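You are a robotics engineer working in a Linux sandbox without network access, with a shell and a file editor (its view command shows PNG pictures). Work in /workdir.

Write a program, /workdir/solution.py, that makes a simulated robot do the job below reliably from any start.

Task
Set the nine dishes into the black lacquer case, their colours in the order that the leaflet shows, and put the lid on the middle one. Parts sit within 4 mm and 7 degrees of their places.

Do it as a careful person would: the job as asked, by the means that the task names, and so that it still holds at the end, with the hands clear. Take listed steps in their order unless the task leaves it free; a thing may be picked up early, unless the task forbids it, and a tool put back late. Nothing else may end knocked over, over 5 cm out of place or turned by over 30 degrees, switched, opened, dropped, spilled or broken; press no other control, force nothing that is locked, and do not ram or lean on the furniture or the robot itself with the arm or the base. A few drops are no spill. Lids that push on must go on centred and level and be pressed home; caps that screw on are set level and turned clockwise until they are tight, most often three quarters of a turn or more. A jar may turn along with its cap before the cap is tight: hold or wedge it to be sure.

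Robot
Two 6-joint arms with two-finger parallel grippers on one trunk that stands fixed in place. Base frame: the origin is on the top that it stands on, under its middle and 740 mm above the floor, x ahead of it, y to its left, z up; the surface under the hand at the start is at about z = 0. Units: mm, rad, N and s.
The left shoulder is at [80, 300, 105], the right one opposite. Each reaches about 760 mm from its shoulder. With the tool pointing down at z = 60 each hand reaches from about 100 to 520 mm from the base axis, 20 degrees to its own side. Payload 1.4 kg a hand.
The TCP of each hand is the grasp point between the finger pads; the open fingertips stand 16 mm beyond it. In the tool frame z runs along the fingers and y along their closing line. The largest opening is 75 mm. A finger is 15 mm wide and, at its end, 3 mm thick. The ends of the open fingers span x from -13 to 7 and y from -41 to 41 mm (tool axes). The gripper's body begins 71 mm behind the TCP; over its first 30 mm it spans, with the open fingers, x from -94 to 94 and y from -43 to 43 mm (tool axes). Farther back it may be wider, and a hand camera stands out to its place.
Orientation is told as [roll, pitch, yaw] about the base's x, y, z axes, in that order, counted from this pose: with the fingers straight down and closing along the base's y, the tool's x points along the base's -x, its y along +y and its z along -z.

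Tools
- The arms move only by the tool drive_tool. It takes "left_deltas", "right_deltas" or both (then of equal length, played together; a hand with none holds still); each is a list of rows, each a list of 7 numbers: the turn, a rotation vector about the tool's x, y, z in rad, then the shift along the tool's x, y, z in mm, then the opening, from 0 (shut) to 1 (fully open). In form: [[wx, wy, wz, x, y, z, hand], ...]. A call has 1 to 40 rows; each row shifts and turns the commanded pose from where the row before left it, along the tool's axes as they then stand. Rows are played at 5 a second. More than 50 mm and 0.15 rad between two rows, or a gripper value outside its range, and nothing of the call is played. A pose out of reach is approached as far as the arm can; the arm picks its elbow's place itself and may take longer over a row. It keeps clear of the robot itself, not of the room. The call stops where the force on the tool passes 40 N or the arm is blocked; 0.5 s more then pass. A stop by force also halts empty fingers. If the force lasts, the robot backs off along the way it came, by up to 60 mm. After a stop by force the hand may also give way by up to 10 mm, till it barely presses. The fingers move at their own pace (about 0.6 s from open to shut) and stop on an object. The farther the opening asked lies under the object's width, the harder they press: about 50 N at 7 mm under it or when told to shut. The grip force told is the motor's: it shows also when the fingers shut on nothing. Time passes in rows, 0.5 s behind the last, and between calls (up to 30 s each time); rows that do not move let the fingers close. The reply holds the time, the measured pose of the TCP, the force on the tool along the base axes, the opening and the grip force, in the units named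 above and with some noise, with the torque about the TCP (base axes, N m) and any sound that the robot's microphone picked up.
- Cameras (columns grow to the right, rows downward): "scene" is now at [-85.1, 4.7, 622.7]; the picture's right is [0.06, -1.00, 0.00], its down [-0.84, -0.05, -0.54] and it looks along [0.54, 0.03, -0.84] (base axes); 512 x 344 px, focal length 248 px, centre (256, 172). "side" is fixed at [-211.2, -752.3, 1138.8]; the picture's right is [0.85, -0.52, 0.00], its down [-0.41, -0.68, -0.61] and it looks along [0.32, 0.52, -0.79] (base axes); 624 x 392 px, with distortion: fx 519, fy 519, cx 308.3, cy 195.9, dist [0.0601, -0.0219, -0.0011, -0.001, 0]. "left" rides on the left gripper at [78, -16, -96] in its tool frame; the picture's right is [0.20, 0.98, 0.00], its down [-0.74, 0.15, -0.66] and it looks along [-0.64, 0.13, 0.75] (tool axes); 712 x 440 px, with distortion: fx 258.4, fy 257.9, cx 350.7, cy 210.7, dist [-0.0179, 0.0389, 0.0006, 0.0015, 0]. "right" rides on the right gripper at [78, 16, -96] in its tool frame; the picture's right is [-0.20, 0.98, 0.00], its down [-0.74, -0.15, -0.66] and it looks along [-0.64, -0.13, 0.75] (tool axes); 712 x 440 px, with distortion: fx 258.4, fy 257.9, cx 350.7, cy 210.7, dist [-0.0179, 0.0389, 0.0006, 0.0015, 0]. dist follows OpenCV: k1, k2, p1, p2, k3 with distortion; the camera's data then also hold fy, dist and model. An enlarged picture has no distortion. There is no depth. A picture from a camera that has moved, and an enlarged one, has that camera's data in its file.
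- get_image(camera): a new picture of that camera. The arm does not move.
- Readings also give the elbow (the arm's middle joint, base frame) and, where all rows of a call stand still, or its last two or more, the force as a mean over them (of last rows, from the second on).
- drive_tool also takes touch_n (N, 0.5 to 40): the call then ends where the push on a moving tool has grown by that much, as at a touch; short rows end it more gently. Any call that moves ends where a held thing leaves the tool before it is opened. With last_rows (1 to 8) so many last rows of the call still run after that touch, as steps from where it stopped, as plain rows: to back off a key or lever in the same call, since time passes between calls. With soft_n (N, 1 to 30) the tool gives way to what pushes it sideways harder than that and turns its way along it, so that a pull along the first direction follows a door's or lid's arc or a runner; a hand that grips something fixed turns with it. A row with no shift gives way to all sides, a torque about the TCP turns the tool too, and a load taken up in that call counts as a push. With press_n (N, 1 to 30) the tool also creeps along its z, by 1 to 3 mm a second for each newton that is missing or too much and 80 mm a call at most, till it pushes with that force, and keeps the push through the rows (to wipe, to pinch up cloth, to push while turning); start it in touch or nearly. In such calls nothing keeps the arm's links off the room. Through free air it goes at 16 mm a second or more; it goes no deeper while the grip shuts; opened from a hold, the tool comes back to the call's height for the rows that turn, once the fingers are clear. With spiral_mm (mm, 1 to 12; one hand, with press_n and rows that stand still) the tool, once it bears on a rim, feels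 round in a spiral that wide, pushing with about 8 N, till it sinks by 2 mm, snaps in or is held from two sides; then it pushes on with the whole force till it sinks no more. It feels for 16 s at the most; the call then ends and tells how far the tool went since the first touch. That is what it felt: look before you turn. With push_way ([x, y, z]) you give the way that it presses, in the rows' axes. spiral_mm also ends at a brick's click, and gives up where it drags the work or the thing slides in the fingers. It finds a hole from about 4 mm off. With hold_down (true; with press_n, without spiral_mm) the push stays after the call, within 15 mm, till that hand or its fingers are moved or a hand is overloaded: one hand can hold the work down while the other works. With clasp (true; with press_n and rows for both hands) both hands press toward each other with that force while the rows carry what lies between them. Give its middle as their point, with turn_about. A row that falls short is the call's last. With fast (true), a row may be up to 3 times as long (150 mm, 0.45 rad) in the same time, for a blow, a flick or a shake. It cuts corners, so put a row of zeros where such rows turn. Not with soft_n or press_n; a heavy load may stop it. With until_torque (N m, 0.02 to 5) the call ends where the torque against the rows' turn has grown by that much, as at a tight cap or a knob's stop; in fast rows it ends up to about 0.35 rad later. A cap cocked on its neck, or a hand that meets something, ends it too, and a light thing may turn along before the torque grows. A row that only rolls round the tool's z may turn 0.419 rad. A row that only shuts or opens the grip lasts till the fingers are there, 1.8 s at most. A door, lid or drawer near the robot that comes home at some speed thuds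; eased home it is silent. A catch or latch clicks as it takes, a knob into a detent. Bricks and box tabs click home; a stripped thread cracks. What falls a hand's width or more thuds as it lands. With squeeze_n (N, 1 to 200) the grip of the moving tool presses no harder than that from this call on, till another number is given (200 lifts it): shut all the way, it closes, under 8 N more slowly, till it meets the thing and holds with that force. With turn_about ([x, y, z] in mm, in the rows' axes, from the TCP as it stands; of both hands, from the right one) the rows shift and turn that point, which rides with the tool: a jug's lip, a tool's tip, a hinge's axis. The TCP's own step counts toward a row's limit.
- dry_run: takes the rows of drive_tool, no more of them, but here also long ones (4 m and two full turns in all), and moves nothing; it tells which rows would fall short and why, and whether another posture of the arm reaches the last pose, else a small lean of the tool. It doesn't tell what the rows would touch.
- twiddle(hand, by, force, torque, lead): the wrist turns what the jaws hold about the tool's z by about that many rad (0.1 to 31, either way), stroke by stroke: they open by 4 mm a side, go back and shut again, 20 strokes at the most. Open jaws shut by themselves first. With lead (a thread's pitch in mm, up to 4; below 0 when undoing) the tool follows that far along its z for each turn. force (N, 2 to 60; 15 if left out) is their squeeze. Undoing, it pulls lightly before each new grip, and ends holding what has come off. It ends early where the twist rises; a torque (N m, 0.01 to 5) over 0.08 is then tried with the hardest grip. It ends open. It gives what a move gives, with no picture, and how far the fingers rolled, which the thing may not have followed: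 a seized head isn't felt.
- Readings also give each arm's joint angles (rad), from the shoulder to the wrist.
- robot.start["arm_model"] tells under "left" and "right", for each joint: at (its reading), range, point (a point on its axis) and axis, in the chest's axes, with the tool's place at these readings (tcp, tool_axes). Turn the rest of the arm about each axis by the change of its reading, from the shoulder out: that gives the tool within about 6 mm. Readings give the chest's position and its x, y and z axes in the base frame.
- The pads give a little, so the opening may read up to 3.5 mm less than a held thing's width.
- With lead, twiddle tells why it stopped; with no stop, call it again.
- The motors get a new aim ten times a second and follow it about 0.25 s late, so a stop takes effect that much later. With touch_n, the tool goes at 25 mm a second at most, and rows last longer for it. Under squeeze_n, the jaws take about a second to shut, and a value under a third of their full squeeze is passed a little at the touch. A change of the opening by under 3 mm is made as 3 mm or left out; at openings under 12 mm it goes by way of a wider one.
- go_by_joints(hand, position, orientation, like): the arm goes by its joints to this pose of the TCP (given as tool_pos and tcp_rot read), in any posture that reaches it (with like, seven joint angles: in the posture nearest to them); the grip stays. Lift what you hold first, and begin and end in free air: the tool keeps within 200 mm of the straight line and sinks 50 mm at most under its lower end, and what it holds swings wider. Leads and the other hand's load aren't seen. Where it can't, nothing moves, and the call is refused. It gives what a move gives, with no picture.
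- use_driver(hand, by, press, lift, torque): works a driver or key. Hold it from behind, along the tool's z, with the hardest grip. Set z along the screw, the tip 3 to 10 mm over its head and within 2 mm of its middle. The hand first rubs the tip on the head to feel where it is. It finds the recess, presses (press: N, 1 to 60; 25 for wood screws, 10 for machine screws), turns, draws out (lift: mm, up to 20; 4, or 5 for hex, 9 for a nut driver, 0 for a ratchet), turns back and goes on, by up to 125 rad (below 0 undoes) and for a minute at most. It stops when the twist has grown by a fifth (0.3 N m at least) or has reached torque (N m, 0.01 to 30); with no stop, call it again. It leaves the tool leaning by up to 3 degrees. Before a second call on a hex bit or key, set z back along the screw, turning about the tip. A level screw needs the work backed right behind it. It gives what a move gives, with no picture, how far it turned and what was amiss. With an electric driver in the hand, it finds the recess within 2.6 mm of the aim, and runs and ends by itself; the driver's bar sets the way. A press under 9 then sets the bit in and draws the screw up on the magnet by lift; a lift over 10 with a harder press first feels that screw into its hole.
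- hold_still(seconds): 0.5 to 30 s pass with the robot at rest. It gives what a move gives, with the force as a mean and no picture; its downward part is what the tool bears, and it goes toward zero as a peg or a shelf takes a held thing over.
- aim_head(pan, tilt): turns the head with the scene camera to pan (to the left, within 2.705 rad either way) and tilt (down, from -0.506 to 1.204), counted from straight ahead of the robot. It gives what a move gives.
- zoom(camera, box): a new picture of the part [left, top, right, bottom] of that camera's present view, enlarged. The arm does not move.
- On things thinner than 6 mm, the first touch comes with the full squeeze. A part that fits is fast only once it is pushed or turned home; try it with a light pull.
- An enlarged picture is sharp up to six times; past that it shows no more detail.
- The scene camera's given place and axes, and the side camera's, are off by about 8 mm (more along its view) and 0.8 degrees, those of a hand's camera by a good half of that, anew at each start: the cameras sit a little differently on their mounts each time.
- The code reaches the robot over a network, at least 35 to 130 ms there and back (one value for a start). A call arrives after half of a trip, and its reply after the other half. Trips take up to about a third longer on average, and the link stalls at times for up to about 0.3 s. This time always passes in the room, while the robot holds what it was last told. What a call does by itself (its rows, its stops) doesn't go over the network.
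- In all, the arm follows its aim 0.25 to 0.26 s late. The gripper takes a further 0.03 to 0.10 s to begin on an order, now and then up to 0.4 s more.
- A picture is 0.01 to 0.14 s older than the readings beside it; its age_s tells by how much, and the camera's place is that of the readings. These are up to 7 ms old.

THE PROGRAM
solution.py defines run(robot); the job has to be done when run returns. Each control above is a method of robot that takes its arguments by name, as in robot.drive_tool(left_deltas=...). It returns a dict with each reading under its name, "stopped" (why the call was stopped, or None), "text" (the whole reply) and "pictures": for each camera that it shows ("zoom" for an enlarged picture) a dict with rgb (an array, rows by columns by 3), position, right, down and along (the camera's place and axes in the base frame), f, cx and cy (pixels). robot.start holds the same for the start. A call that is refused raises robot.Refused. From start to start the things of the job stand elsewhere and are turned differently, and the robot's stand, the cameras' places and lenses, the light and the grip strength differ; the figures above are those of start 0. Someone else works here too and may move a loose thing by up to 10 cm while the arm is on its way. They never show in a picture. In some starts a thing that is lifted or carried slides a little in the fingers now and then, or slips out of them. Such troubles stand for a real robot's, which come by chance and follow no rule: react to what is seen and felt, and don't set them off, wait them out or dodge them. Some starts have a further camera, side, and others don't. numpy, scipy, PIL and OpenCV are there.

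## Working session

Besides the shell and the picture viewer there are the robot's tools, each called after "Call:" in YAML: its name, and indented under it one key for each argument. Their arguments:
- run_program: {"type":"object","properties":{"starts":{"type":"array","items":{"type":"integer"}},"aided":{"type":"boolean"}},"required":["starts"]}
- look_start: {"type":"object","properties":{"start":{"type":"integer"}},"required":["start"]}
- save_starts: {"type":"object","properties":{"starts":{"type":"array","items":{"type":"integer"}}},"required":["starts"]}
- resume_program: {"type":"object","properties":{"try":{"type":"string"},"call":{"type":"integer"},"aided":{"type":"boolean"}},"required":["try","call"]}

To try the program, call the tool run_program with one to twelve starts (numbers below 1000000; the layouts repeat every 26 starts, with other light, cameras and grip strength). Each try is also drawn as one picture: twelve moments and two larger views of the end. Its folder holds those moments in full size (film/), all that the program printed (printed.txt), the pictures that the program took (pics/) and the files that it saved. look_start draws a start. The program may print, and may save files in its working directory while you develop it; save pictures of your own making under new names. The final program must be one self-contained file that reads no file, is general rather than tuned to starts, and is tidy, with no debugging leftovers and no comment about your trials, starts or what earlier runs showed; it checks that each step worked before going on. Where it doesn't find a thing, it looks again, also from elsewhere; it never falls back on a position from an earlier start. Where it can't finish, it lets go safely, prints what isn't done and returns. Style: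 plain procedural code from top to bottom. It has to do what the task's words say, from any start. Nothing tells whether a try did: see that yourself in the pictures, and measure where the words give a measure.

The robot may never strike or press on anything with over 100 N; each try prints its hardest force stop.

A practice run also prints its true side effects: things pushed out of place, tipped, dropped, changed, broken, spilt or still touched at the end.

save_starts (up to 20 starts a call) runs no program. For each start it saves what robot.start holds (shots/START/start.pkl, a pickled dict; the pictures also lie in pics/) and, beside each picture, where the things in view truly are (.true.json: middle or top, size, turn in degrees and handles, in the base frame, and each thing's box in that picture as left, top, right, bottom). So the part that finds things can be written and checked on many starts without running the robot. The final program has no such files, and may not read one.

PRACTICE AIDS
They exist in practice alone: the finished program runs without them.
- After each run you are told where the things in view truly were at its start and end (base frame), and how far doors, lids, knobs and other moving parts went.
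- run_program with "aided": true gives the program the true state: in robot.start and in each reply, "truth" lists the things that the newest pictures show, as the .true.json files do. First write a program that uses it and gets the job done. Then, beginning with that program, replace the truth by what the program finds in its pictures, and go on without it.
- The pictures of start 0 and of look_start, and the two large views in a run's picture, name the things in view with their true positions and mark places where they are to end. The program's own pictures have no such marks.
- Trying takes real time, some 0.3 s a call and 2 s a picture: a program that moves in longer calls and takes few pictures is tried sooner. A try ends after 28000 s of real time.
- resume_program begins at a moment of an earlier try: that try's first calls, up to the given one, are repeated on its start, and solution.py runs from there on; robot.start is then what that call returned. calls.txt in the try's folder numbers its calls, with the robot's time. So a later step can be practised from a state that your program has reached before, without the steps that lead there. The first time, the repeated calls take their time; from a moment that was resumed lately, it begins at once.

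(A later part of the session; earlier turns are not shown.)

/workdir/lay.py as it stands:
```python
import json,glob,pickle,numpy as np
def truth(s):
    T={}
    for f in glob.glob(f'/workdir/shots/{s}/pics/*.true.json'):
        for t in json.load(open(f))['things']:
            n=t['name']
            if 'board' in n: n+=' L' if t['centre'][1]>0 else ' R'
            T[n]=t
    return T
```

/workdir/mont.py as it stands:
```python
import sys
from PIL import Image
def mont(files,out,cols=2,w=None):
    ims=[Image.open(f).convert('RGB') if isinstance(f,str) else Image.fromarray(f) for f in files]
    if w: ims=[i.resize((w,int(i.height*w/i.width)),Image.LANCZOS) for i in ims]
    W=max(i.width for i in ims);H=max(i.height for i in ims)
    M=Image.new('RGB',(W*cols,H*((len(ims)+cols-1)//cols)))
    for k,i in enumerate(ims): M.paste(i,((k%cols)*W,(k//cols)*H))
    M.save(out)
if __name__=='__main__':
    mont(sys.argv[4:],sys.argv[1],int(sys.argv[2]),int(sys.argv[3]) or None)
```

```bash
cd /workdir; cat $(ls -d runs/* | tail -1)/printed.txt
```

```text
start 0.0 [399.0, 294.5, 116.1] [-0.011, 0.002, 0.002] [0.0, -0.2, -0.5] [0.01, 0.436, 0.0, 1.326, 1.381, 1.56, 0.012] None ['scene', 'right', 'left', 'side']
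zero 0.8 [399.0, 294.5, 116.1] [-0.011, 0.002, 0.002] [-0.3, 1.3, -0.6] [0.01, 0.436, 0.0, 1.326, 1.381, 1.56, 0.012] None []
clock: 0.8
left_tool_pos: [399.0, 294.5, 116.1]
left_tcp_rot: [-0.011, 0.002, 0.002]
left_contact_force: [-0.3, 1.3, -0.6]
left_mean force: [0.24, 0.18, -0.19]
left_wrist_torque: [-0.01, -0.03, 0.0]
left_opening: 74.9
left_grasp_force: 0.0
left_joint angles: [0.01, 0.436, 0.0, 1.326, 1.381, 1.56, 0.012]
left_elbow: [191.8, 299.0, 343.9]
right_tool_pos: [398.5, -294.9, 121.5]
right_tcp_rot: [0.008, 0.021, -0.009]
right_contact_force: [-0.2, 0.2, 0.1]
right_mean force: [-0.25, 0.35, 0.27]
right_wrist_torque: [0.01, -0.03, 0.02]
right_opening: 74.9
right_grasp_force: 0.1
right_joint angles: [0.009, 0.456, 0.0, 1.281, 1.426, 1.562, 0.017]
right_elbow: [196.0, -299.0, 342.0]
left joints allow a turn about the tool's z of: [2.094, -2.094]
chest position: [0.1, -0.0, 105.1]
chest axes: [[1.0, 0.0, 0.0], [0.0, 1.0, 0.0], [0.0, 0.0, 1.0]]
head pan, tilt: [0.063, 1.004]
zero 1.6 [399.0, 294.5, 116.1] [-0.011, 0.002, 0.002] [0.4, -0.5, 0.5] [0.01, 0.436, 0.0, 1.326, 1.381, 1.56, 0.012] None []
zero 2.4 [399.0, 294.5, 116.1] [-0.011, 0.002, 0.002] [-0.1, -0.6, 0.5] [0.01, 0.436, 0.0, 1.326, 1.381, 1.56, 0.012] None []
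zero 3.2 [399.0, 294.5, 116.1] [-0.011, 0.002, 0.002] [0.5, 0.1, 0.1] [0.01, 0.436, 0.0, 1.326, 1.381, 1.56, 0.012] None []
up20 4.0 [399.4, 295.1, 135.0] [-0.011, -0.005, 0.004] [-1.8, 0.2, -2.1] [0.007, 0.438, 0.0, 1.25, 1.449, 1.56, 0.01] None []
zero 5.5 [399.7, 295.1, 135.0] [-0.011, -0.007, 0.003] [-2.6, 0.0, -1.3] [0.009, 0.438, 0.0, 1.248, 1.449, 1.56, 0.01] None []
y+1 6.3 [399.2, 295.3, 135.1] [-0.01, -0.005, 0.003] [-2.2, 0.2, -1.8] [0.007, 0.438, 0.0, 1.248, 1.45, 1.56, 0.01] None []
y+1 7.1 [399.4, 295.6, 135.6] [-0.01, -0.005, 0.003] [-3.1, 0.2, -1.1] [0.007, 0.438, 0.0, 1.246, 1.452, 1.56, 0.01] None []
y+1 7.9 [399.6, 296.2, 135.7] [-0.01, -0.007, 0.004] [-1.8, -0.3, -1.4] [0.003, 0.438, 0.0, 1.246, 1.452, 1.56, 0.009] None []
y+1 8.7 [399.4, 297.5, 135.8] [-0.011, -0.005, 0.003] [-3.9, 0.4, -2.1] [0.002, 0.438, 0.0, 1.246, 1.452, 1.56, 0.007] None []
y+1 9.5 [399.7, 298.8, 135.8] [-0.01, -0.007, 0.003] [-3.4, -0.5, -1.7] [-0.002, 0.438, 0.0, 1.244, 1.452, 1.56, 0.003] None []
y+1 10.3 [399.7, 298.8, 135.8] [-0.01, -0.007, 0.003] [-2.7, -0.4, -1.3] [-0.002, 0.438, 0.0, 1.244, 1.452, 1.56, 0.003] None []
y+1 11.1 [400.1, 300.4, 136.8] [-0.01, -0.008, 0.003] [-0.5, -0.8, -0.3] [-0.005, 0.438, 0.0, 1.241, 1.456, 1.56, -0.002] None []
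y+1 11.8 [400.2, 301.3, 136.8] [-0.009, -0.01, 0.003] [1.5, 0.2, 1.5] [-0.007, 0.438, 0.0, 1.239, 1.454, 1.56, -0.003] None []
y-1 12.6 [399.8, 301.0, 136.7] [-0.01, -0.007, 0.004] [-1.4, 0.3, -0.7] [-0.007, 0.438, 0.0, 1.239, 1.456, 1.56, -0.003] None []
y-1 13.4 [400.0, 300.3, 136.7] [-0.01, -0.007, 0.002] [-1.7, 1.3, -0.6] [-0.005, 0.438, 0.0, 1.239, 1.456, 1.56, -0.003] None []
y-1 14.2 [399.9, 299.9, 136.9] [-0.011, -0.007, 0.0] [-0.8, 0.2, -0.4] [-0.003, 0.438, 0.0, 1.239, 1.456, 1.56, -0.003] None []
y-1 15.0 [399.9, 299.5, 136.9] [-0.011, -0.007, 0.0] [-1.0, 0.4, 0.5] [-0.002, 0.438, 0.0, 1.239, 1.456, 1.56, -0.002] None []
y-1 15.8 [399.8, 298.7, 136.9] [-0.011, -0.007, 0.0] [-2.1, 0.1, 0.2] [-0.002, 0.438, 0.0, 1.239, 1.456, 1.56, -0.002] None []
y-1 16.6 [399.8, 298.5, 136.9] [-0.011, -0.007, 0.0] [-1.8, 1.5, 0.0] [-0.002, 0.438, 0.0, 1.239, 1.456, 1.56, 0.0] None []
y-1 17.3 [399.9, 298.0, 136.9] [-0.011, -0.009, 0.0] [0.0, 0.4, -0.3] [0.0, 0.438, 0.0, 1.241, 1.456, 1.56, 0.002] None []
y-1 18.1 [399.8, 297.7, 136.9] [-0.011, -0.007, 0.0] [-1.4, -0.4, 0.3] [0.002, 0.438, 0.0, 1.239, 1.456, 1.56, 0.002] None []
x+1 18.9 [400.0, 296.8, 137.1] [-0.011, -0.009, 0.0] [2.0, 0.0, 1.1] [0.003, 0.438, 0.0, 1.239, 1.456, 1.56, 0.005] None []
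x+1 19.7 [399.9, 296.8, 137.0] [-0.011, -0.009, 0.0] [1.0, 0.1, 0.7] [0.003, 0.438, 0.0, 1.239, 1.456, 1.56, 0.005] None []
x+1 20.5 [399.9, 296.9, 137.0] [-0.011, -0.009, 0.0] [1.9, 0.0, 1.7] [0.003, 0.438, 0.0, 1.241, 1.456, 1.56, 0.003] None []
x+1 21.3 [396.6, 296.7, 134.0] [-0.01, 0.005, 0.0] [3.3, 0.0, 2.5] [0.003, 0.436, 0.0, 1.255, 1.454, 1.56, 0.005] None []
x+1 22.1 [396.4, 296.7, 134.0] [-0.01, 0.007, 0.0] [2.1, 0.0, 1.9] [0.003, 0.438, 0.0, 1.255, 1.456, 1.56, 0.005] None []
x+1 22.9 [395.3, 296.6, 132.9] [-0.01, 0.012, 0.0] [3.4, 0.6, 0.5] [0.003, 0.436, 0.0, 1.262, 1.456, 1.56, 0.003] None []
x+1 23.6 [393.2, 296.5, 132.2] [-0.01, 0.017, 0.0] [3.5, 0.4, 0.1] [0.005, 0.433, 0.0, 1.272, 1.456, 1.56, 0.005] None []
x+1 24.4 [391.7, 296.8, 132.9] [-0.01, 0.017, 0.0] [4.4, -0.2, 1.1] [0.005, 0.426, 0.0, 1.278, 1.456, 1.56, 0.005] None []
x-1 25.2 [391.4, 296.5, 132.8] [-0.011, 0.019, 0.002] [1.6, 1.0, 0.8] [0.005, 0.426, 0.0, 1.278, 1.456, 1.56, 0.005] None []
x-1 26.0 [391.4, 296.5, 132.8] [-0.011, 0.019, 0.002] [1.3, 0.9, 0.5] [0.005, 0.426, 0.0, 1.278, 1.456, 1.56, 0.005] None []
x-1 26.8 [391.4, 296.4, 132.8] [-0.011, 0.019, 0.0] [-0.6, 0.3, -1.0] [0.005, 0.426, 0.0, 1.278, 1.457, 1.56, 0.007] None []
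x-1 27.6 [392.4, 296.3, 133.0] [-0.01, 0.016, 0.0] [-1.2, 1.0, -0.6] [0.005, 0.428, 0.0, 1.276, 1.456, 1.56, 0.007] None []
x-1 28.4 [394.2, 296.4, 135.1] [-0.01, 0.007, 0.0] [-1.9, 1.1, -1.0] [0.005, 0.428, 0.0, 1.265, 1.456, 1.56, 0.007] None []
x-1 29.2 [395.3, 296.2, 136.1] [-0.01, 0.002, 0.0] [-2.5, -0.3, -1.7] [0.005, 0.428, 0.0, 1.26, 1.456, 1.56, 0.007] None []
x-1 30.0 [396.4, 296.3, 137.4] [-0.011, -0.003, 0.0] [-4.2, -0.1, -2.1] [0.005, 0.429, 0.0, 1.253, 1.457, 1.56, 0.007] None []
x-1 30.7 [398.0, 296.4, 137.6] [-0.011, -0.007, 0.002] [-2.7, 0.0, -0.9] [0.005, 0.431, 0.0, 1.248, 1.456, 1.56, 0.005] None []
z+2 31.5 [398.9, 296.3, 138.2] [-0.01, -0.011, 0.002] [-1.1, 0.3, 0.8] [0.005, 0.431, 0.0, 1.244, 1.454, 1.56, 0.007] None []
z+2 32.4 [399.0, 296.2, 137.7] [-0.01, -0.011, 0.0] [-0.6, 0.6, 0.2] [0.005, 0.431, 0.0, 1.246, 1.454, 1.56, 0.007] None []
z+2 33.1 [397.0, 296.2, 134.7] [-0.011, -0.002, 0.0] [1.0, 0.9, 1.7] [0.005, 0.431, 0.0, 1.26, 1.449, 1.56, 0.007] None []
z+2 33.9 [397.9, 296.3, 133.5] [-0.011, -0.004, 0.002] [0.6, 0.4, 1.5] [0.005, 0.431, 0.0, 1.264, 1.443, 1.56, 0.007] None []
z+2 34.7 [398.4, 295.9, 131.6] [-0.01, -0.006, 0.002] [-0.2, -0.2, 0.9] [0.007, 0.431, 0.0, 1.271, 1.435, 1.56, 0.007] None []
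z+2 35.5 [397.6, 296.0, 128.2] [-0.01, 0.0, 0.002] [1.3, 0.3, 0.6] [0.005, 0.431, 0.0, 1.285, 1.424, 1.56, 0.007] None []
z+2 36.3 [397.5, 295.8, 126.3] [-0.01, 0.0, 0.002] [1.0, 0.2, 1.1] [0.007, 0.431, 0.0, 1.293, 1.417, 1.56, 0.007] None []
z+2 37.1 [397.6, 296.2, 124.2] [-0.01, 0.0, 0.002] [0.7, -0.2, 1.6] [0.005, 0.431, 0.0, 1.302, 1.408, 1.56, 0.007] None []
z-2 37.9 [397.4, 296.1, 124.3] [-0.01, 0.002, 0.002] [-0.2, 0.6, 0.4] [0.005, 0.431, 0.0, 1.302, 1.41, 1.56, 0.007] None []
z-2 38.7 [397.2, 295.7, 124.2] [-0.011, 0.003, 0.002] [-2.2, 0.4, -0.6] [0.007, 0.431, 0.0, 1.3, 1.412, 1.56, 0.009] None []
z-2 39.5 [397.6, 295.9, 125.0] [-0.011, 0.002, 0.002] [-4.1, -0.4, -1.2] [0.007, 0.433, 0.0, 1.297, 1.414, 1.56, 0.009] None []
z-2 40.3 [398.5, 295.9, 126.9] [-0.01, -0.004, 0.002] [-3.7, 0.6, -1.3] [0.007, 0.433, 0.0, 1.29, 1.417, 1.56, 0.009] None []
z-2 41.1 [400.1, 295.8, 130.7] [-0.01, -0.01, 0.002] [-1.2, 0.5, -2.0] [0.007, 0.433, 0.0, 1.272, 1.426, 1.56, 0.007] None []
z-2 41.9 [399.1, 295.9, 132.3] [-0.011, -0.007, 0.002] [-4.3, 0.7, -2.1] [0.007, 0.433, 0.0, 1.267, 1.435, 1.56, 0.007] None []
z-2 42.7 [399.4, 296.0, 134.2] [-0.01, -0.011, 0.002] [-2.4, 0.7, -1.1] [0.007, 0.433, 0.0, 1.258, 1.442, 1.56, 0.009] None []
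z-2 43.5 [399.7, 295.7, 136.7] [-0.01, -0.011, 0.002] [-2.5, 0.8, -1.8] [0.007, 0.435, 0.0, 1.246, 1.45, 1.56, 0.009] None []
{'stopped': None, 'text': 'left hand would fall short: row 1 (row 1: joint 4 at its end (1 is at the shoulder); short by 239.0 mm and 0.0 rad; no clear posture reaches the last pose from here; it does with the tool turned by [-0.524, 0.0, 0.0] rad about the base axes)', 'left hand would fall short': 'row 1 (row 1: joint 4 at its end (1 is at the shoulder); short by 239.0 mm and 0.0 rad; no clear posture reaches the last pose from here; it does with the tool turned by [-0.524, 0.0, 0.0] rad about the base axes)', 'pictures': {}}
{'stopped': None, 'text': 'left hand would fall short: row 1, 2 (row 1: joint 4 at its end (1 is at the shoulder); short by 39.0 mm and 0.0 rad; no clear posture reaches the last pose from here; it does with the tool turned by [0.454, -0.262, 0.0] rad about the base axes)', 'left hand would fall short': 'row 1, 2 (row 1: joint 4 at its end (1 is at the shoulder); short by 39.0 mm and 0.0 rad; no clear posture reaches the last pose from here; it does with the tool turned by [0.454, -0.262, 0.0] rad about the base axes)', 'pictures': {}}
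```

```bash
cd /workdir; cat > kin.py <<'E'
import numpy as np
from scipy.spatial.transform import Rotation as Ro
DOWN=np.diag([-1.,1,-1])
JOINTS=[0,1,3,4,5,6]
def rot(v): 
    a=np.linalg.norm(v)
    if a<1e-12: return np.eye(3)
    x,y,z=np.asarray(v)/a;K=np.array([[0,-z,y],[z,0,-x],[-y,x,0]])
    return np.eye(3)+np.sin(a)*K+(1-np.cos(a))*K@K
def rv(R): return Ro.from_matrix(R).as_rotvec()
def fr(R=None,p=(0,0,0)):
    T=np.eye(4)
    if R is not None:T[:3,:3]=R
    T[:3,3]=p;return T
def inv(T): return fr(T[:3,:3].T,-T[:3,:3].T@T[:3,3])
def pose(r,h): return fr(Ro.from_euler('xyz',r[h+'_tcp_rot']).as_matrix()@DOWN,r[h+'_tool_pos'])
def model(start,h):
    m=start['arm_model'][h];c=np.array(start['chest position'])
    ax=np.array(m['axis'])[JOINTS];ax/=np.linalg.norm(ax,axis=1)[:,None]
    return dict(at=np.array(m['at'])[JOINTS],lim=np.array(m['range'])[JOINTS],pt=np.array(m['point'])[JOINTS]+c,ax=ax,T=fr(Ro.from_matrix(np.array(m['tool_axes']).T).as_matrix(),np.array(m['tcp'])+c))
def fk(m,q,jac=False):
    R=np.eye(3);p=np.zeros(3);A=[];P=[]
    for a,c,d in zip(m['ax'],m['pt'],q-m['at']):
        A.append(R@a);P.append(R@c+p)
        S=rot(a*d);p=R@(c-S@c)+p;R=R@S
    T=fr(R,p)@m['T']
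    if not jac: return T
    A=np.array(A);return T,np.r_[np.cross(A,T[:3,3]-np.array(P)).T,A.T]
def ik(m,T,q=None):
    if q is None:
        q=m['at'].copy();q[1:5]=[.8,1.4,.9,1.57]
        d=T[:3,3]-44*T[:3,0]-200*T[:3,2]-m['pt'][0];az=np.arctan2(d[1],d[0]);q[0]=az*m['ax'][0][2]
        yaw=np.arctan2(-T[0,1],T[1,1]);q[5]=((yaw-az+np.pi)%(2*np.pi)-np.pi)*np.sign(m['ax'][5][2])
    q=q.copy()
    for _ in range(30):
        F,J=fk(m,q,True);e=np.r_[T[:3,3]-F[:3,3],200*rv(T[:3,:3]@F[:3,:3].T)];J[3:]*=200
        if np.abs(e).max()<.02: return q
        d=np.linalg.solve(J.T@J+25*np.eye(6),J.T@e);q+=d*min(1,.4/np.abs(d).max())
    return None
def margin(m,q): return -1 if q is None else min((q-m['lim'][:,0]).min(),(m['lim'][:,1]-q).min())
def down(p,yaw=0,tilt=0): return fr(rot([0,0,yaw])@DOWN@rot([0,tilt,0]),p)
E
python3 -c "
from kin import *
from lay import truth
import pickle
s=pickle.load(open('shots/0/start.pkl','rb'));M={h:model(s,h) for h in('left','right')}
print(fk(M['left'],M['left']['at']).round(3)); print(pose(s,'left').round(3))
print(down([0,0,0],0,.3)[:3,:3])
names=['carrot','cucumber','yolk','beef','white','pepper','mushroom','radish'];home='RLLRRLRL'
for st in (0,4,6,9,15,16,21,22):
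    c=truth(st)['lacquer case'];print(st,c['centre'],c['yaw'])
    for k in range(8):
        a=np.radians(c['yaw']-90+45*k);p=np.array(c['centre'][:2])+73*np.array([np.cos(a),np.sin(a)]);o=''
        for h in M:
          for f in(0,1):
            ok=[t for t in range(-30,35,5) if all(margin(M[h],ik(M[h],down([*p,z],a+np.pi/2+f*np.pi,np.radians(t))))>.06 for z in(38,78))]
            o+=f' {h[0]}{f}:'+(f'{ok[0]}..{ok[-1]}' if ok else '-').ljust(9)
        print('   ',names[k].ljust(9),home[k],o)
"
```

```text
[[-1.000e+00 -2.000e-03 -2.000e-03  3.992e+02]
 [-2.000e-03  1.000e+00 -1.000e-02  2.945e+02]
 [ 2.000e-03 -1.000e-02 -1.000e+00  1.162e+02]
 [ 0.000e+00  0.000e+00  0.000e+00  1.000e+00]]
[[-1.000e+00 -2.000e-03 -2.000e-03  3.990e+02]
 [-2.000e-03  1.000e+00 -1.100e-02  2.945e+02]
 [ 2.000e-03 -1.100e-02 -1.000e+00  1.161e+02]
 [ 0.000e+00  0.000e+00  0.000e+00  1.000e+00]]
[[-0.95533649  0.         -0.29552021]
 [ 0.          1.          0.        ]
 [ 0.29552021  0.         -0.95533649]]
0 [315.0, -4.0, 9.0] -89.0
    carrot    R  l0:-30..10   l1:-         r0:-         r1:-30..10  
    cucumber  L  l0:-30..0    l1:-         r0:-30..30   r1:-30..30  
    yolk      L  l0:-30..-5   l1:15..30    r0:-30..15   r1:-        
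    beef      R  l0:5..30     l1:-         r0:-30..0    r1:-        
    white     R  l0:-         l1:-30..-5   r0:-30..-5   r1:-        
    pepper    L  l0:-         l1:-30..0    r0:-15..-10  r1:-5..25   
    mushroom  R  l0:-         l1:-30..15   r0:25..30    r1:-30..-5  
    radish    L  l0:-30..30   l1:-30..30   r0:-         r1:-30..0   
4 [367.0, -47.0, 9.0] -95.0
    carrot    R  l0:-30..0    l1:-         r0:-         r1:-30..10  
    cucumber  L  l0:-30..-10  l1:-         r0:-30..30   r1:-30..30  
    yolk      L  l0:-30..-25  l1:-         r0:-30..10   r1:-        
    beef      R  l0:-         l1:-         r0:-30..0    r1:-        
    white     R  l0:-         l1:-30..-25  r0:-30..-5   r1:-        
    pepper    L  l0:-         l1:-30..-10  r0:-         r1:-        
    mushroom  R  l0:-         l1:-30..0    r0:-         r1:-30..-5  
    radish    L  l0:-30..30   l1:-30..30   r0:-         r1:-30..0   
6 [264.0, 57.0, 9.0] -98.0
    carrot    R  l0:-30..20   l1:-         r0:-         r1:-30..0   
    cucumber  L  l0:-30..10   l1:-         r0:-5..30    r1:-30..20  
    yolk      L  l0:-30..10   l1:-         r0:-30..20   r1:-10..30  
    beef      R  l0:-30..30   l1:-30..30   r0:-30..5    r1:-        
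    white     R  l0:15..30    l1:-30..10   r0:-30..-5   r1:-        
    pepper    L  l0:-         l1:-30..10   r0:-30..-15  r1:5..30    
    mushroom  R  l0:-         l1:-30..20   r0:5..30     r1:-30..-15 
    radish    L  l0:-30..30   l1:-30..30   r0:-         r1:-30..-5  
9 [377.0, 21.0, 9.0] -89.0
    carrot    R  l0:-30..10   l1:-         r0:-         r1:-30..5   
    cucumber  L  l0:-30..-5   l1:-         r0:-30..30   r1:-30..30  
    yolk      L  l0:-30..-10  l1:-         r0:-30..0    r1:-        
    beef      R  l0:-         l1:-         r0:-30..-10  r1:-        
    white     R  l0:-         l1:-30..-15  r0:-30..-20  r1:-        
    pepper    L  l0:-         l1:-30..-5   r0:-         r1:-        
    mushroom  R  l0:-         l1:-30..5    r0:-         r1:-30..-20 
    radish    L  l0:-30..30   l1:-30..30   r0:-         r1:-30..-10 
15 [270.0, -42.0, 9.0] -94.0
    carrot    R  l0:-30..5    l1:-         r0:-         r1:-30..15  
    cucumber  L  l0:-30..0    l1:-         r0:-25..30   r1:-30..30  
    yolk      L  l0:-30..-10  l1:5..30     r0:-30..25   r1:25..30   
    beef      R  l0:5..30     l1:-30..-25  r0:-30..10   r1:-        
    white     R  l0:-         l1:-30..-5   r0:-30..5    r1:-        
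    pepper    L  l0:-         l1:-30..0    r0:-30..30   r1:-30..30  
    mushroom  R  l0:-         l1:-30..15   r0:0..30     r1:-30..10  
    radish    L  l0:-30..30   l1:-30..30   r0:-         r1:-30..10  
16 [324.0, 86.0, 9.0] -87.0
    carrot    R  l0:-30..20   l1:-         r0:-         r1:-30..-5  
    cucumber  L  l0:-30..10   l1:-         r0:-30..30   r1:-30..30  
    yolk      L  l0:-30..5    l1:-         r0:-30..0    r1:-        
    beef      R  l0:-30..30   l1:-30..30   r0:-30..-10  r1:-        
    white     R  l0:15..30    l1:-30..5    r0:-30..-20  r1:-        
    pepper    L  l0:-         l1:-30..10   r0:-         r1:-        
    mushroom  R  l0:-         l1:-30..15   r0:20..30    r1:-30..-30 
    radish    L  l0:-30..30   l1:-30..30   r0:-         r1:-30..-15 
21 [364.0, 67.0, 9.0] -84.0
    carrot    R  l0:-30..15   l1:-         r0:-         r1:-30..0   
    cucumber  L  l0:-30..0    l1:-         r0:-30..30   r1:-30..30  
    yolk      L  l0:-30..0    l1:-         r0:-30..0    r1:-        
    beef      R  l0:-25..15   l1:-15..25   r0:-30..-10  r1:-        
    white     R  l0:-         l1:-30..-5   r0:-30..-30  r1:-        
    pepper    L  l0:-         l1:-30..0    r0:-         r1:-        
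    mushroom  R  l0:-         l1:-30..10   r0:-         r1:-30..-30 
    radish    L  l0:-30..30   l1:-30..30   r0:-         r1:-30..-10 
22 [368.0, 9.0, 9.0] -88.0
    carrot    R  l0:-30..5    l1:-         r0:-         r1:-30..5   
    cucumber  L  l0:-30..-5   l1:-         r0:-30..30   r1:-30..30  
    yolk      L  l0:-30..-15  l1:-         r0:-30..5    r1:-        
    beef      R  l0:-         l1:-         r0:-30..-5   r1:-        
    white     R  l0:-         l1:-30..-10  r0:-30..-15  r1:-        
    pepper    L  l0:-         l1:-30..-5   r0:-         r1:-        
    mushroom  R  l0:-         l1:-30..5    r0:-         r1:-30..-15 
    radish    L  l0:-30..30   l1:-30..30   r0:-         r1:-30..-5  
```

```bash
cd /workdir; cat > build.sh <<'E'
#!/bin/bash
cat "$@" > solution.py
E
chmod +x build.sh; cat > exp2.py <<'E'
import pickle
S={};LOG=[]
def rows_for(Ts,T0,g):
    out=[]
    for T in Ts:
        d=inv(T0)@T;out.append([*map(float,rv(d[:3,:3])),*map(float,d[:3,3]),g]);T0=T
    return out
def go(h,T,g=1,**kw):
    m=S['m'][h];q0=ik(m,S['cmd'][h]);q1=ik(m,T)
    assert margin(m,q1)>0,(q1,T)
    P=[fk(m,q0+(q1-q0)*t) for t in np.linspace(0,1,11)]
    L=max(max(np.linalg.norm((inv(a)@b)[:3,3])/30,np.linalg.norm(rv((inv(a)@b)[:3,:3]))/.09) for a,b in zip(P,P[1:]))*10
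    n=int(L)+2;t=np.linspace(0,1,n+1)[1:];t=t*t*(3-2*t)
    Ts=[fk(m,q0+(q1-q0)*x) for x in t];Ts[-1]=T
    R=rows_for(Ts,S['cmd'][h],g)
    for i in range(0,len(R),40): r=S['robot'].drive_tool(**{h+'_deltas':R[i:i+40]},**kw)
    S['cmd'][h]=T;S['r']=r
    qm=ik(m,pose(r,h));e=pose(r,h)
    print(h,r['stopped'],'dq',(q1-q0).round(2),'lag',((q1-qm)*1000).round(0),'err',(e[:3,3]-T[:3,3]).round(1),(rv(e[:3,:3]@T[:3,:3].T)*1000).round(0),'jr',((np.array(r[h+'_joint angles'])[JOINTS]-qm)*1000).round(0))
    return r
def snap(h,tag,box=None):
    r=S['robot'].zoom(camera=h,box=box) if box else S['robot'].get_image(camera=h)
    p=list(r['pictures'].values())[0]
    LOG.append(dict(tag=tag,cam=h,pic=p,r={k:v for k,v in S['r'].items() if k!='pictures'},cmd=dict(S['cmd'])))
def run(robot):
    S['robot']=robot;S['r']=robot.start;S['m']={h:model(robot.start,h) for h in('left','right')};S['cmd']={}
    t={x['name']:x for x in robot.start['truth']};c=np.array(t['lacquer case']['centre'][:2])
    for h,sg in(('left',1),('right',-1)):
        T=down([60+250*np.cos(1.0),sg*(300+250*np.sin(1.0)),150],sg*1.0,-.3)
        r=robot.go_by_joints(hand=h,position=list(T[:3,3]),orientation=list(Ro.from_matrix(T[:3,:3]@DOWN).as_euler('xyz')));S['cmd'][h]=T;S['r']=r
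        print(r['stopped'],r['clock'],pose(r,h)[:3,3]-T[:3,3],rv(pose(r,h)[:3,:3]@T[:3,:3].T))
    r=robot.aim_head(pan=0.,tilt=1.0);S['r']=r
    snap('scene','all');snap('scene','z',[190,110,330,220])
    for h,sg in(('left',1),('right',-1)):
        home=S['cmd'][h]
        go(h,down([260,sg*260,170],0,-.3));snap(h,'board')
        for dx,dy,z,yaw,tilt in[(-20,60,120,-.8,-.3),(-20,60,120,.6,-.3),(-73,0,80,-1.57,-.2),(-73,0,45,-1.57,-.2),(0,73,80,-3.14+.7,-.1),(0,73,80,0,-.1),(0,-50,80,0,-.4),(0,-50,45,0,-.4),(50,0,80,-1.57,-.35)]:
            T=down([c[0]+dx,c[1]+sg*dy,z],sg*yaw,tilt)
            if margin(S['m'][h],ik(S['m'][h],T))<.02: print('skip');continue
            go(h,T);snap(h,'case')
            if z==45: snap(h,'casez',[200,0,520,200])
        go(h,down([260,sg*260,170],0,-.3))
        for g in (0.5,0.): go(h,S['cmd'][h],g);S['r']=robot.hold_still(seconds=.6);snap(h,'fing')
        go(h,home)
    pickle.dump(dict(log=LOG,truth=robot.start['truth'],start={k:v for k,v in robot.start.items() if k!='pictures'}),open('log.pkl','wb'))
E
./build.sh kin.py exp2.py
```

```text
(no output)
```

Call:
run_program:
  starts: [0,5]
  aided: true

```text
start 0: the program ran to its end; ended at 100 s after 65 calls; force stops 0; side effects: none; picture: runs/006_start0/film.png
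truly, at the start (base frame, mm): lacquer case middle [315.0, -4.0, 9.0], turned -89.0 degrees; carrot dish middle [227.0, -177.0, 26.0], turned -175.0 degrees; cucumber dish middle [269.0, 200.0, 26.0], turned 56.0 degrees; egg yolk dish middle [232.0, 486.0, 23.0], turned -45.0 degrees; beef dish middle [281.0, -310.0, 26.0], turned 86.0 degrees; egg white dish middle [380.0, -317.0, 26.0], turned 177.0 degrees; pepper dish middle [271.0, 310.0, 26.0], turned 99.0 degrees; mushroom dish middle [240.0, -456.0, 26.0], turned 180.0 degrees; radish dish middle [381.0, 398.0, 26.0], turned -142.0 degrees; wheat wrap dish middle [381.0, 227.0, 32.0], turned -76.0 degrees; inlaid lid middle [386.0, -219.0, 24.0], turned -102.0 degrees; dish board middle [328.0, -310.0, 4.0], turned -90.0 degrees; dish board middle [318.0, 313.0, 4.0], turned -86.0 degrees; nine dishes leaflet middle [619.0, 37.0, 133.0], turned -86.0 degrees
truly, at the end (base frame, mm): lacquer case middle [315.0, -4.0, 9.0], turned -89.0 degrees; carrot dish middle [227.0, -177.0, 26.0], turned -175.0 degrees; cucumber dish middle [269.0, 200.0, 26.0], turned 56.0 degrees; egg yolk dish middle [232.0, 486.0, 23.0], turned -45.0 degrees; beef dish middle [281.0, -310.0, 26.0], turned 86.0 degrees; egg white dish middle [380.0, -317.0, 26.0], turned 177.0 degrees; pepper dish middle [271.0, 310.0, 26.0], turned 99.0 degrees; mushroom dish middle [240.0, -456.0, 26.0], turned 180.0 degrees; radish dish middle [381.0, 398.0, 26.0], turned -142.0 degrees; wheat wrap dish middle [381.0, 227.0, 32.0], turned -76.0 degrees; inlaid lid middle [386.0, -219.0, 24.0], turned -102.0 degrees; dish board middle [318.0, 313.0, 4.0], turned -86.0 degrees; dish board middle [328.0, -310.0, 4.0], turned -90.0 degrees
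-0.  0.  1.  0. -0.]
left None dq [0. 0. 0. 0. 0. 0.] lag [ 4. -2.  6.  7.  8. 11.] err [ 2.8 -0.7  1.6] [ -7. -10.  -9.] jr [ 0. -1.  1.  1.  0.  0.]
left None dq [0. 0. 0. 0. 0. 0.] lag [ 2. -1.  5.  7.  8.  9.] err [ 2.6 -1.   1.5] [ -7. -10.  -9.] jr [-0. -0. -0.  1. -0.  1.]
left None dq [-1.2   0.16 -0.03 -0.13 -0.06 -0.2 ] lag [-1.  8. -6. -9. -7.  1.] err [-2.8 -2.7 -0.1] [-2.  9.  0.] jr [1. 0. 1. 1. 1. 1.]
right None dq [ 1.2  -0.16  0.03  0.13  0.06  0.2 ] lag [  7. -12.   6.   9.   5.   9.] err [ 4.1 -0.2 -0.3] [ 3. -2.  3.] jr [-3.  0.  0. -1. -1. -2.]
right None dq [ 0.58  0.47 -0.21 -0.26 -0.06 -0.21] lag [  1.   9.  -4. -14.  -8. -11.] err [-2.2 -4.2  1.4] [-10.   3. -14.] jr [-1.  1. -1. -0.  0. -1.]
right None dq [ 0.02  0.09 -0.12  0.28  0.3   1.41] lag [  1.  13. -15.  13.  10.  10.] err [-1.7  0.   0.2] [12.  1.  9.] jr [-1. -1.  1.  0. -2. -0.]
right None dq [ 0.23  0.07  0.08 -0.27 -0.4  -1.93] lag [  3.   9.   7. -11.  -9.  -8.] err [ 1.6 -1.9  4.8] [ -0.  -9. -13.] jr [-0.  0. -1.  0. -1.  0.]
right None dq [ 0.    0.03  0.11 -0.13  0.    0.  ] lag [  1.  16.   5. -12. -10. -10.] err [ 0.9 -1.6  6.3] [  2. -11. -12.] jr [-1. -1. -2.  0. -2. -1.]
right None dq [-0.24 -0.05 -0.07  0.3   0.   -1.12] lag [ -1. -10. -15.  13.  -5.  -7.] err [-0.7 -1.3 -6.6] [-12.   5.  -6.] jr [ 1. -0. -1.  0.  1. -1.]
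right None dq [-0.13  0.07 -0.09 -0.07  0.16  2.31] lag [ -5.   6.   3. -11.  10.   9.] err [-3.6  1.   2.8] [ 5.  8. 14.] jr [-0. -0. -0. -0. -0. -2.]
right None dq [ 0.31  0.18 -0.25 -0.08  0.27  0.28] lag [  0.  12.  -4. -13.   8.   2.] err [-3.3 -2.7  3.1] [-1. 10.  4.] jr [ 1. -0. -1.  2. -0. -0.]
right None dq [ 0.    0.02  0.11 -0.13  0.    0.  ] lag [  1.  17.   3. -10.  10.   2.] err [-1.4  0.2  7.5] [13.  2.  3.] jr [ 1.  1. -0. -0.  1. -0.]
right None dq [-0.24 -0.03 -0.1   0.12 -0.58 -1.74] lag [ -6. -15.  -5.   0.  -8.  -5.] err [-2.3 -0.5 -7.8] [-20.  11.  -1.] jr [-0.  2. -3.  2.  1. -1.]
right None dq [-0.54 -0.84  0.54  0.24  0.32  0.99] lag [-7. -8.  7.  7.  7.  9.] err [2.9 2.8 0.6] [ 5. -5. 17.] jr [-1. -1.  1.  1. -1.  0.]
right None dq [0. 0. 0. 0. 0. 0.] lag [-4. -7.  6.  3.  9.  6.] err [1.8 2.5 0.4] [ 7.  0. 13.] jr [-0.  1.  0.  0.  1.  1.]
right None dq [0. 0. 0. 0. 0. 0.] lag [-4. -7.  5.  3.  9.  7.] err [1.7 2.4 0.3] [ 7.  0. 13.] jr [ 0.  0. -1.  1.  1.  1.]
right None dq [-1.2   0.16 -0.03 -0.13 -0.06 -0.2 ] lag [ -8.   8.  -5. -13.  -6.  -7.] err [-1.5  4.5  0.1] [ 6.  9. -1.] jr [-1.  0.  0. -0. -1. -0.]

start 5: the program ran to its end; ended at 97 s after 65 calls; force stops 0; side effects: none; picture: runs/006_start5/film.png
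truly, at the start (base frame, mm): lacquer case middle [335.0, 10.0, 9.0], turned -90.0 degrees; carrot dish middle [236.0, -165.0, 26.0], turned -164.0 degrees; cucumber dish middle [276.0, 231.0, 26.0], turned -90.0 degrees; egg yolk dish middle [329.0, 474.0, 26.0], turned -80.0 degrees; beef dish middle [263.0, -294.0, 26.0], turned 89.0 degrees; egg white dish middle [389.0, -329.0, 26.0], turned -175.0 degrees; pepper dish middle [291.0, 340.0, 26.0], turned 87.0 degrees; mushroom dish middle [312.0, -446.0, 26.0], turned -28.0 degrees; radish dish middle [433.0, 384.0, 26.0], turned 169.0 degrees; wheat wrap dish middle [398.0, 198.0, 32.0], turned 42.0 degrees; inlaid lid middle [371.0, -220.0, 24.0], turned -122.0 degrees; dish board middle [338.0, 333.0, 4.0], turned -98.0 degrees; dish board middle [310.0, -292.0, 4.0], turned -87.0 degrees; nine dishes leaflet middle [604.0, 92.0, 133.0], turned -92.0 degrees
truly, at the end (base frame, mm): lacquer case middle [335.0, 10.0, 9.0], turned -90.0 degrees; carrot dish middle [236.0, -165.0, 26.0], turned -164.0 degrees; cucumber dish middle [276.0, 231.0, 26.0], turned -90.0 degrees; egg yolk dish middle [329.0, 474.0, 26.0], turned -80.0 degrees; beef dish middle [263.0, -294.0, 26.0], turned 89.0 degrees; egg white dish middle [389.0, -329.0, 26.0], turned -175.0 degrees; pepper dish middle [291.0, 340.0, 26.0], turned 87.0 degrees; mushroom dish middle [312.0, -446.0, 26.0], turned -28.0 degrees; radish dish middle [433.0, 384.0, 26.0], turned 169.0 degrees; wheat wrap dish middle [398.0, 198.0, 32.0], turned 42.0 degrees; inlaid lid middle [371.0, -220.0, 24.0], turned -122.0 degrees; dish board middle [338.0, 333.0, 4.0], turned -98.0 degrees; dish board middle [310.0, -292.0, 4.0], turned -87.0 degrees
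-11.  -4. -15.] jr [1. 1. 0. 0. 0. 0.]
left None dq [0. 0. 0. 0. 0. 0.] lag [-5. -3.  6.  3.  7.  4.] err [ 1.6 -2.5  1.3] [ -7.  -5. -11.] jr [-1. -0. -1. -0.  1.  0.]
left None dq [0. 0. 0. 0. 0. 0.] lag [-4. -2.  5.  3.  7.  3.] err [ 1.5 -2.2  1.1] [-7. -5. -9.] jr [-0. -2.  0.  0. -1. -0.]
left None dq [-1.2   0.16 -0.03 -0.13 -0.06 -0.2 ] lag [ -1.   9. -11.  -9.  -9.  -1.] err [-3.9 -3.6 -1.4] [-5. 14.  3.] jr [-0.  1. -0. -0.  0. -0.]
right None dq [ 1.21 -0.16  0.03  0.13  0.06  0.2 ] lag [ 13. -10.  -7.  17.  11.  12.] err [ 3.6 -0.6 -3.3] [7. 2. 2.] jr [ 2. -1.  0. -0.  1. -1.]
right None dq [ 0.57  0.56 -0.32 -0.25 -0.07 -0.22] lag [ 12.  10. -13.  -8.  -4.   1.] err [-0.3 -7.  -0.3] [-10.   4. -12.] jr [-1.  1. -1.  1. -2.  0.]
right None dq [ 0.02  0.09 -0.13  0.28  0.3   1.41] lag [  5.  10. -10.  14.  10.  14.] err [0.4 0.  0.9] [13. -1.  9.] jr [ 1.  0.  0.  1. -1.  1.]
right None dq [ 0.21  0.06  0.08 -0.26 -0.4  -1.94] lag [ 4. 10. -0. -4. -7. -2.] err [ 1.6 -2.2  3.4] [ 1. -8. -8.] jr [ 1.  1. -2. -1.  2.  1.]
right None dq [-0.    0.02  0.11 -0.13 -0.   -0.  ] lag [ 2. 16.  6. -8. -8. -5.] err [ 2.  -0.4  7.2] [  8. -14.  -8.] jr [ 1.  1. -1.  1. -0. -2.]
right None dq [-0.22 -0.04 -0.08  0.3   0.01 -1.1 ] lag [ -4. -14.  -5.  10.  -3.  -8.] err [-0.4  0.8 -6.2] [-10.   6.  -4.] jr [-1. -1. -0. -1. -1.  1.]
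right None dq [-0.12  0.07 -0.1  -0.06  0.16  2.32] lag [-1. 10. -6. -3.  7. 11.] err [-2.7 -0.5  2.1] [ 5.  4. 12.] jr [ 0.  0. -1.  1. -0. -1.]
right None dq [ 0.3   0.18 -0.27 -0.07  0.26  0.26] lag [ 5. 12. -8. -8. 11. 12.] err [-1.8 -3.8  2.4] [-2. 11.  8.] jr [ 0. -0.  0.  1. -0. -1.]
right None dq [ 0.    0.01  0.12 -0.13  0.    0.  ] lag [  4.   7.  15. -11.  11.  10.] err [1.  1.1 6.6] [11.  2.  8.] jr [-1. -2.  3. -2. -1. -1.]
right None dq [-0.23 -0.01 -0.12  0.13 -0.58 -1.73] lag [ -4. -13.  -4.   2.  -7.  -8.] err [-1.3 -0.2 -6.6] [-15.   9.  -5.] jr [ 0. -1.  2. -2. -0. -1.]
right None dq [-0.53 -0.94  0.71  0.18  0.32  1.  ] lag [ -6. -15.   8.  12.   9.   8.] err [ 4.8  3.3 -0.2] [ 7. -4. 16.] jr [-2. -0. -1.  0.  1. -1.]
right None dq [0. 0. 0. 0. 0. 0.] lag [-6. -7.  6. 11.  4.  2.] err [3.8 2.5 0.7] [ 5. -9.  8.] jr [-1.  0. -1. -1. -0. -0.]
right None dq [0. 0. 0. 0. 0. 0.] lag [-2. -7.  6. 11.  3.  1.] err [4.  1.8 0.6] [ 5. -9.  4.] jr [-1.  0. -1.  1. -1. -1.]
right None dq [-1.21  0.16 -0.03 -0.13 -0.06 -0.2 ] lag [-12.   7.  -5.  -7. -13. -12.] err [-0.4  3.4  0. ] [-0. 10. -3.] jr [-0.  1. -1. -0. -0.  0.]
```

```bash
cd /workdir; d=$(ls -d runs/* | tail -2 | head -1); cat $d/printed.txt; ls $d; python3 mont.py m1.png 3 660 $(ls $d/pics/*.png | tail -n +5 | head -15)
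```

```text
None 1.4 [ 1.52442353  0.4322538  -0.4       ] [-0.01005863  0.00654414 -0.01199986]
None 2.9 [ 0.92442353 -1.4322538  -0.6       ] [ 0.0074053   0.00698741 -0.00758142]
left None dq [ 1.2  -0.16  0.03  0.13  0.06  0.2 ] lag [ 5. -8.  9. 11.  8.  4.] err [ 4.9 -1.   1.4] [ -9. -11.  -1.] jr [-0.  2. -0.  2. -0.  1.]
left None dq [ 0.6   0.49 -0.24 -0.26 -0.06 -0.19] lag [  5.   8.  -9.  -9. -11.  -8.] err [-0.9  5.4 -0.3] [13.  1. 16.] jr [-1. -1. -2.  1. -0. -0.]
left None dq [ 0.02  0.09 -0.13  0.29  0.3   1.41] lag [ 2.  6. -9.  8. 11.  8.] err [-1.2 -0.4 -0.3] [-10.   6.  -6.] jr [ 1. -1. -0.  1.  0. -0.]
left None dq [ 0.22  0.07  0.07 -0.27 -0.4  -1.93] lag [  1.  11.   3.  -8. -15.  -7.] err [1.7 2.5 4.3] [  3. -14.  11.] jr [-0.  0. -0. -1. -1.  1.]
left None dq [ 0.    0.03  0.11 -0.13  0.    0.  ] lag [  2.  16.   5.  -9. -15.  -3.] err [2.6 1.4 6.6] [ -3. -18.   8.] jr [-0.  0. -2.  1. -1.  1.]
left None dq [-0.23 -0.06 -0.06  0.3  -0.   -1.11] lag [ -9. -12. -11.  16.  -6. -12.] err [-1.4 -1.5 -6.6] [11.  1.  3.] jr [-0. -1.  0.  0.  1. -0.]
left None dq [-0.13  0.06 -0.08 -0.06  0.16  2.31] lag [ -3.  10.  -9. -10.   9.  13.] err [-5.2  1.7  1.4] [  0.  13. -16.] jr [ 0. -2.  0. -0.  0.  1.]
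left None dq [ 0.31  0.19 -0.27 -0.07  0.27  0.27] lag [  5.  14. -14.  -6.  10.   8.] err [-2.1  4.4  1.7] [ 2. 11. -4.] jr [-0. -0. -1.  1.  1.  1.]
left None dq [ 0.    0.02  0.12 -0.13  0.    0.  ] lag [ 4. 22. -1. -6. 10.  7.] err [-0.3  1.   8.5] [-15.  -0.  -4.] jr [ 1.  0. -1.  1.  1. -0.]
left None dq [-0.24 -0.03 -0.09  0.11 -0.58 -1.74] lag [ -6. -12. -11.   8. -11. -10.] err [-1.9  0.3 -7.9] [18.  7.  6.] jr [-1. -0. -1.  2. -0.  1.]
left None dq [-0.55 -0.86  0.58  0.24  0.31  0.98] lag [-1. -1.  6.  8.  8. 10.] err [ 2.7 -1.6  1.6] [ -7. -11. -13.] jr [ 1. -0.  0.  1.  0. -0.]
left None dq [0. 0. 0. 0. 0. 0.] lag [ 4. -2.  6.  7.  8. 11.] err [ 2.8 -0.7  1.6] [ -7. -10.  -9.] jr [ 0. -1.  1.  1.  0.  0.]
left None dq [0. 0. 0. 0. 0. 0.] lag [ 2. -1.  5.  7.  8.  9.] err [ 2.6 -1.   1.5] [ -7. -10.  -9.] jr [-0. -0. -0.  1. -0.  1.]
left None dq [-1.2   0.16 -0.03 -0.13 -0.06 -0.2 ] lag [-1.  8. -6. -9. -7.  1.] err [-2.8 -2.7 -0.1] [-2.  9.  0.] jr [1. 0. 1. 1. 1. 1.]
right None dq [ 1.2  -0.16  0.03  0.13  0.06  0.2 ] lag [  7. -12.   6.   9.   5.   9.] err [ 4.1 -0.2 -0.3] [ 3. -2.  3.] jr [-3.  0.  0. -1. -1. -2.]
right None dq [ 0.58  0.47 -0.21 -0.26 -0.06 -0.21] lag [  1.   9.  -4. -14.  -8. -11.] err [-2.2 -4.2  1.4] [-10.   3. -14.] jr [-1.  1. -1. -0.  0. -1.]
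right None dq [ 0.02  0.09 -0.12  0.28  0.3   1.41] lag [  1.  13. -15.  13.  10.  10.] err [-1.7  0.   0.2] [12.  1.  9.] jr [-1. -1.  1.  0. -2. -0.]
right None dq [ 0.23  0.07  0.08 -0.27 -0.4  -1.93] lag [  3.   9.   7. -11.  -9.  -8.] err [ 1.6 -1.9  4.8] [ -0.  -9. -13.] jr [-0.  0. -1.  0. -1.  0.]
right None dq [ 0.    0.03  0.11 -0.13  0.    0.  ] lag [  1.  16.   5. -12. -10. -10.] err [ 0.9 -1.6  6.3] [  2. -11. -12.] jr [-1. -1. -2.  0. -2. -1.]
right None dq [-0.24 -0.05 -0.07  0.3   0.   -1.12] lag [ -1. -10. -15.  13.  -5.  -7.] err [-0.7 -1.3 -6.6] [-12.   5.  -6.] jr [ 1. -0. -1.  0.  1. -1.]
right None dq [-0.13  0.07 -0.09 -0.07  0.16  2.31] lag [ -5.   6.   3. -11.  10.   9.] err [-3.6  1.   2.8] [ 5.  8. 14.] jr [-0. -0. -0. -0. -0. -2.]
right None dq [ 0.31  0.18 -0.25 -0.08  0.27  0.28] lag [  0.  12.  -4. -13.   8.   2.] err [-3.3 -2.7  3.1] [-1. 10.  4.] jr [ 1. -0. -1.  2. -0. -0.]
right None dq [ 0.    0.02  0.11 -0.13  0.    0.  ] lag [  1.  17.   3. -10.  10.   2.] err [-1.4  0.2  7.5] [13.  2.  3.] jr [ 1.  1. -0. -0.  1. -0.]
right None dq [-0.24 -0.03 -0.1   0.12 -0.58 -1.74] lag [ -6. -15.  -5.   0.  -8.  -5.] err [-2.3 -0.5 -7.8] [-20.  11.  -1.] jr [-0.  2. -3.  2.  1. -1.]
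right None dq [-0.54 -0.84  0.54  0.24  0.32  0.99] lag [-7. -8.  7.  7.  7.  9.] err [2.9 2.8 0.6] [ 5. -5. 17.] jr [-1. -1.  1.  1. -1.  0.]
right None dq [0. 0. 0. 0. 0. 0.] lag [-4. -7.  6.  3.  9.  6.] err [1.8 2.5 0.4] [ 7.  0. 13.] jr [-0.  1.  0.  0.  1.  1.]
right None dq [0. 0. 0. 0. 0. 0.] lag [-4. -7.  5.  3.  9.  7.] err [1.7 2.4 0.3] [ 7.  0. 13.] jr [ 0.  0. -1.  1.  1.  1.]
right None dq [-1.2   0.16 -0.03 -0.13 -0.06 -0.2 ] lag [ -8.   8.  -5. -13.  -6.  -7.] err [-1.5  4.5  0.1] [ 6.  9. -1.] jr [-1.  0.  0. -0. -1. -0.]
calls.txt
film
film.png
log.pkl
pics
printed.txt
solution.py
```

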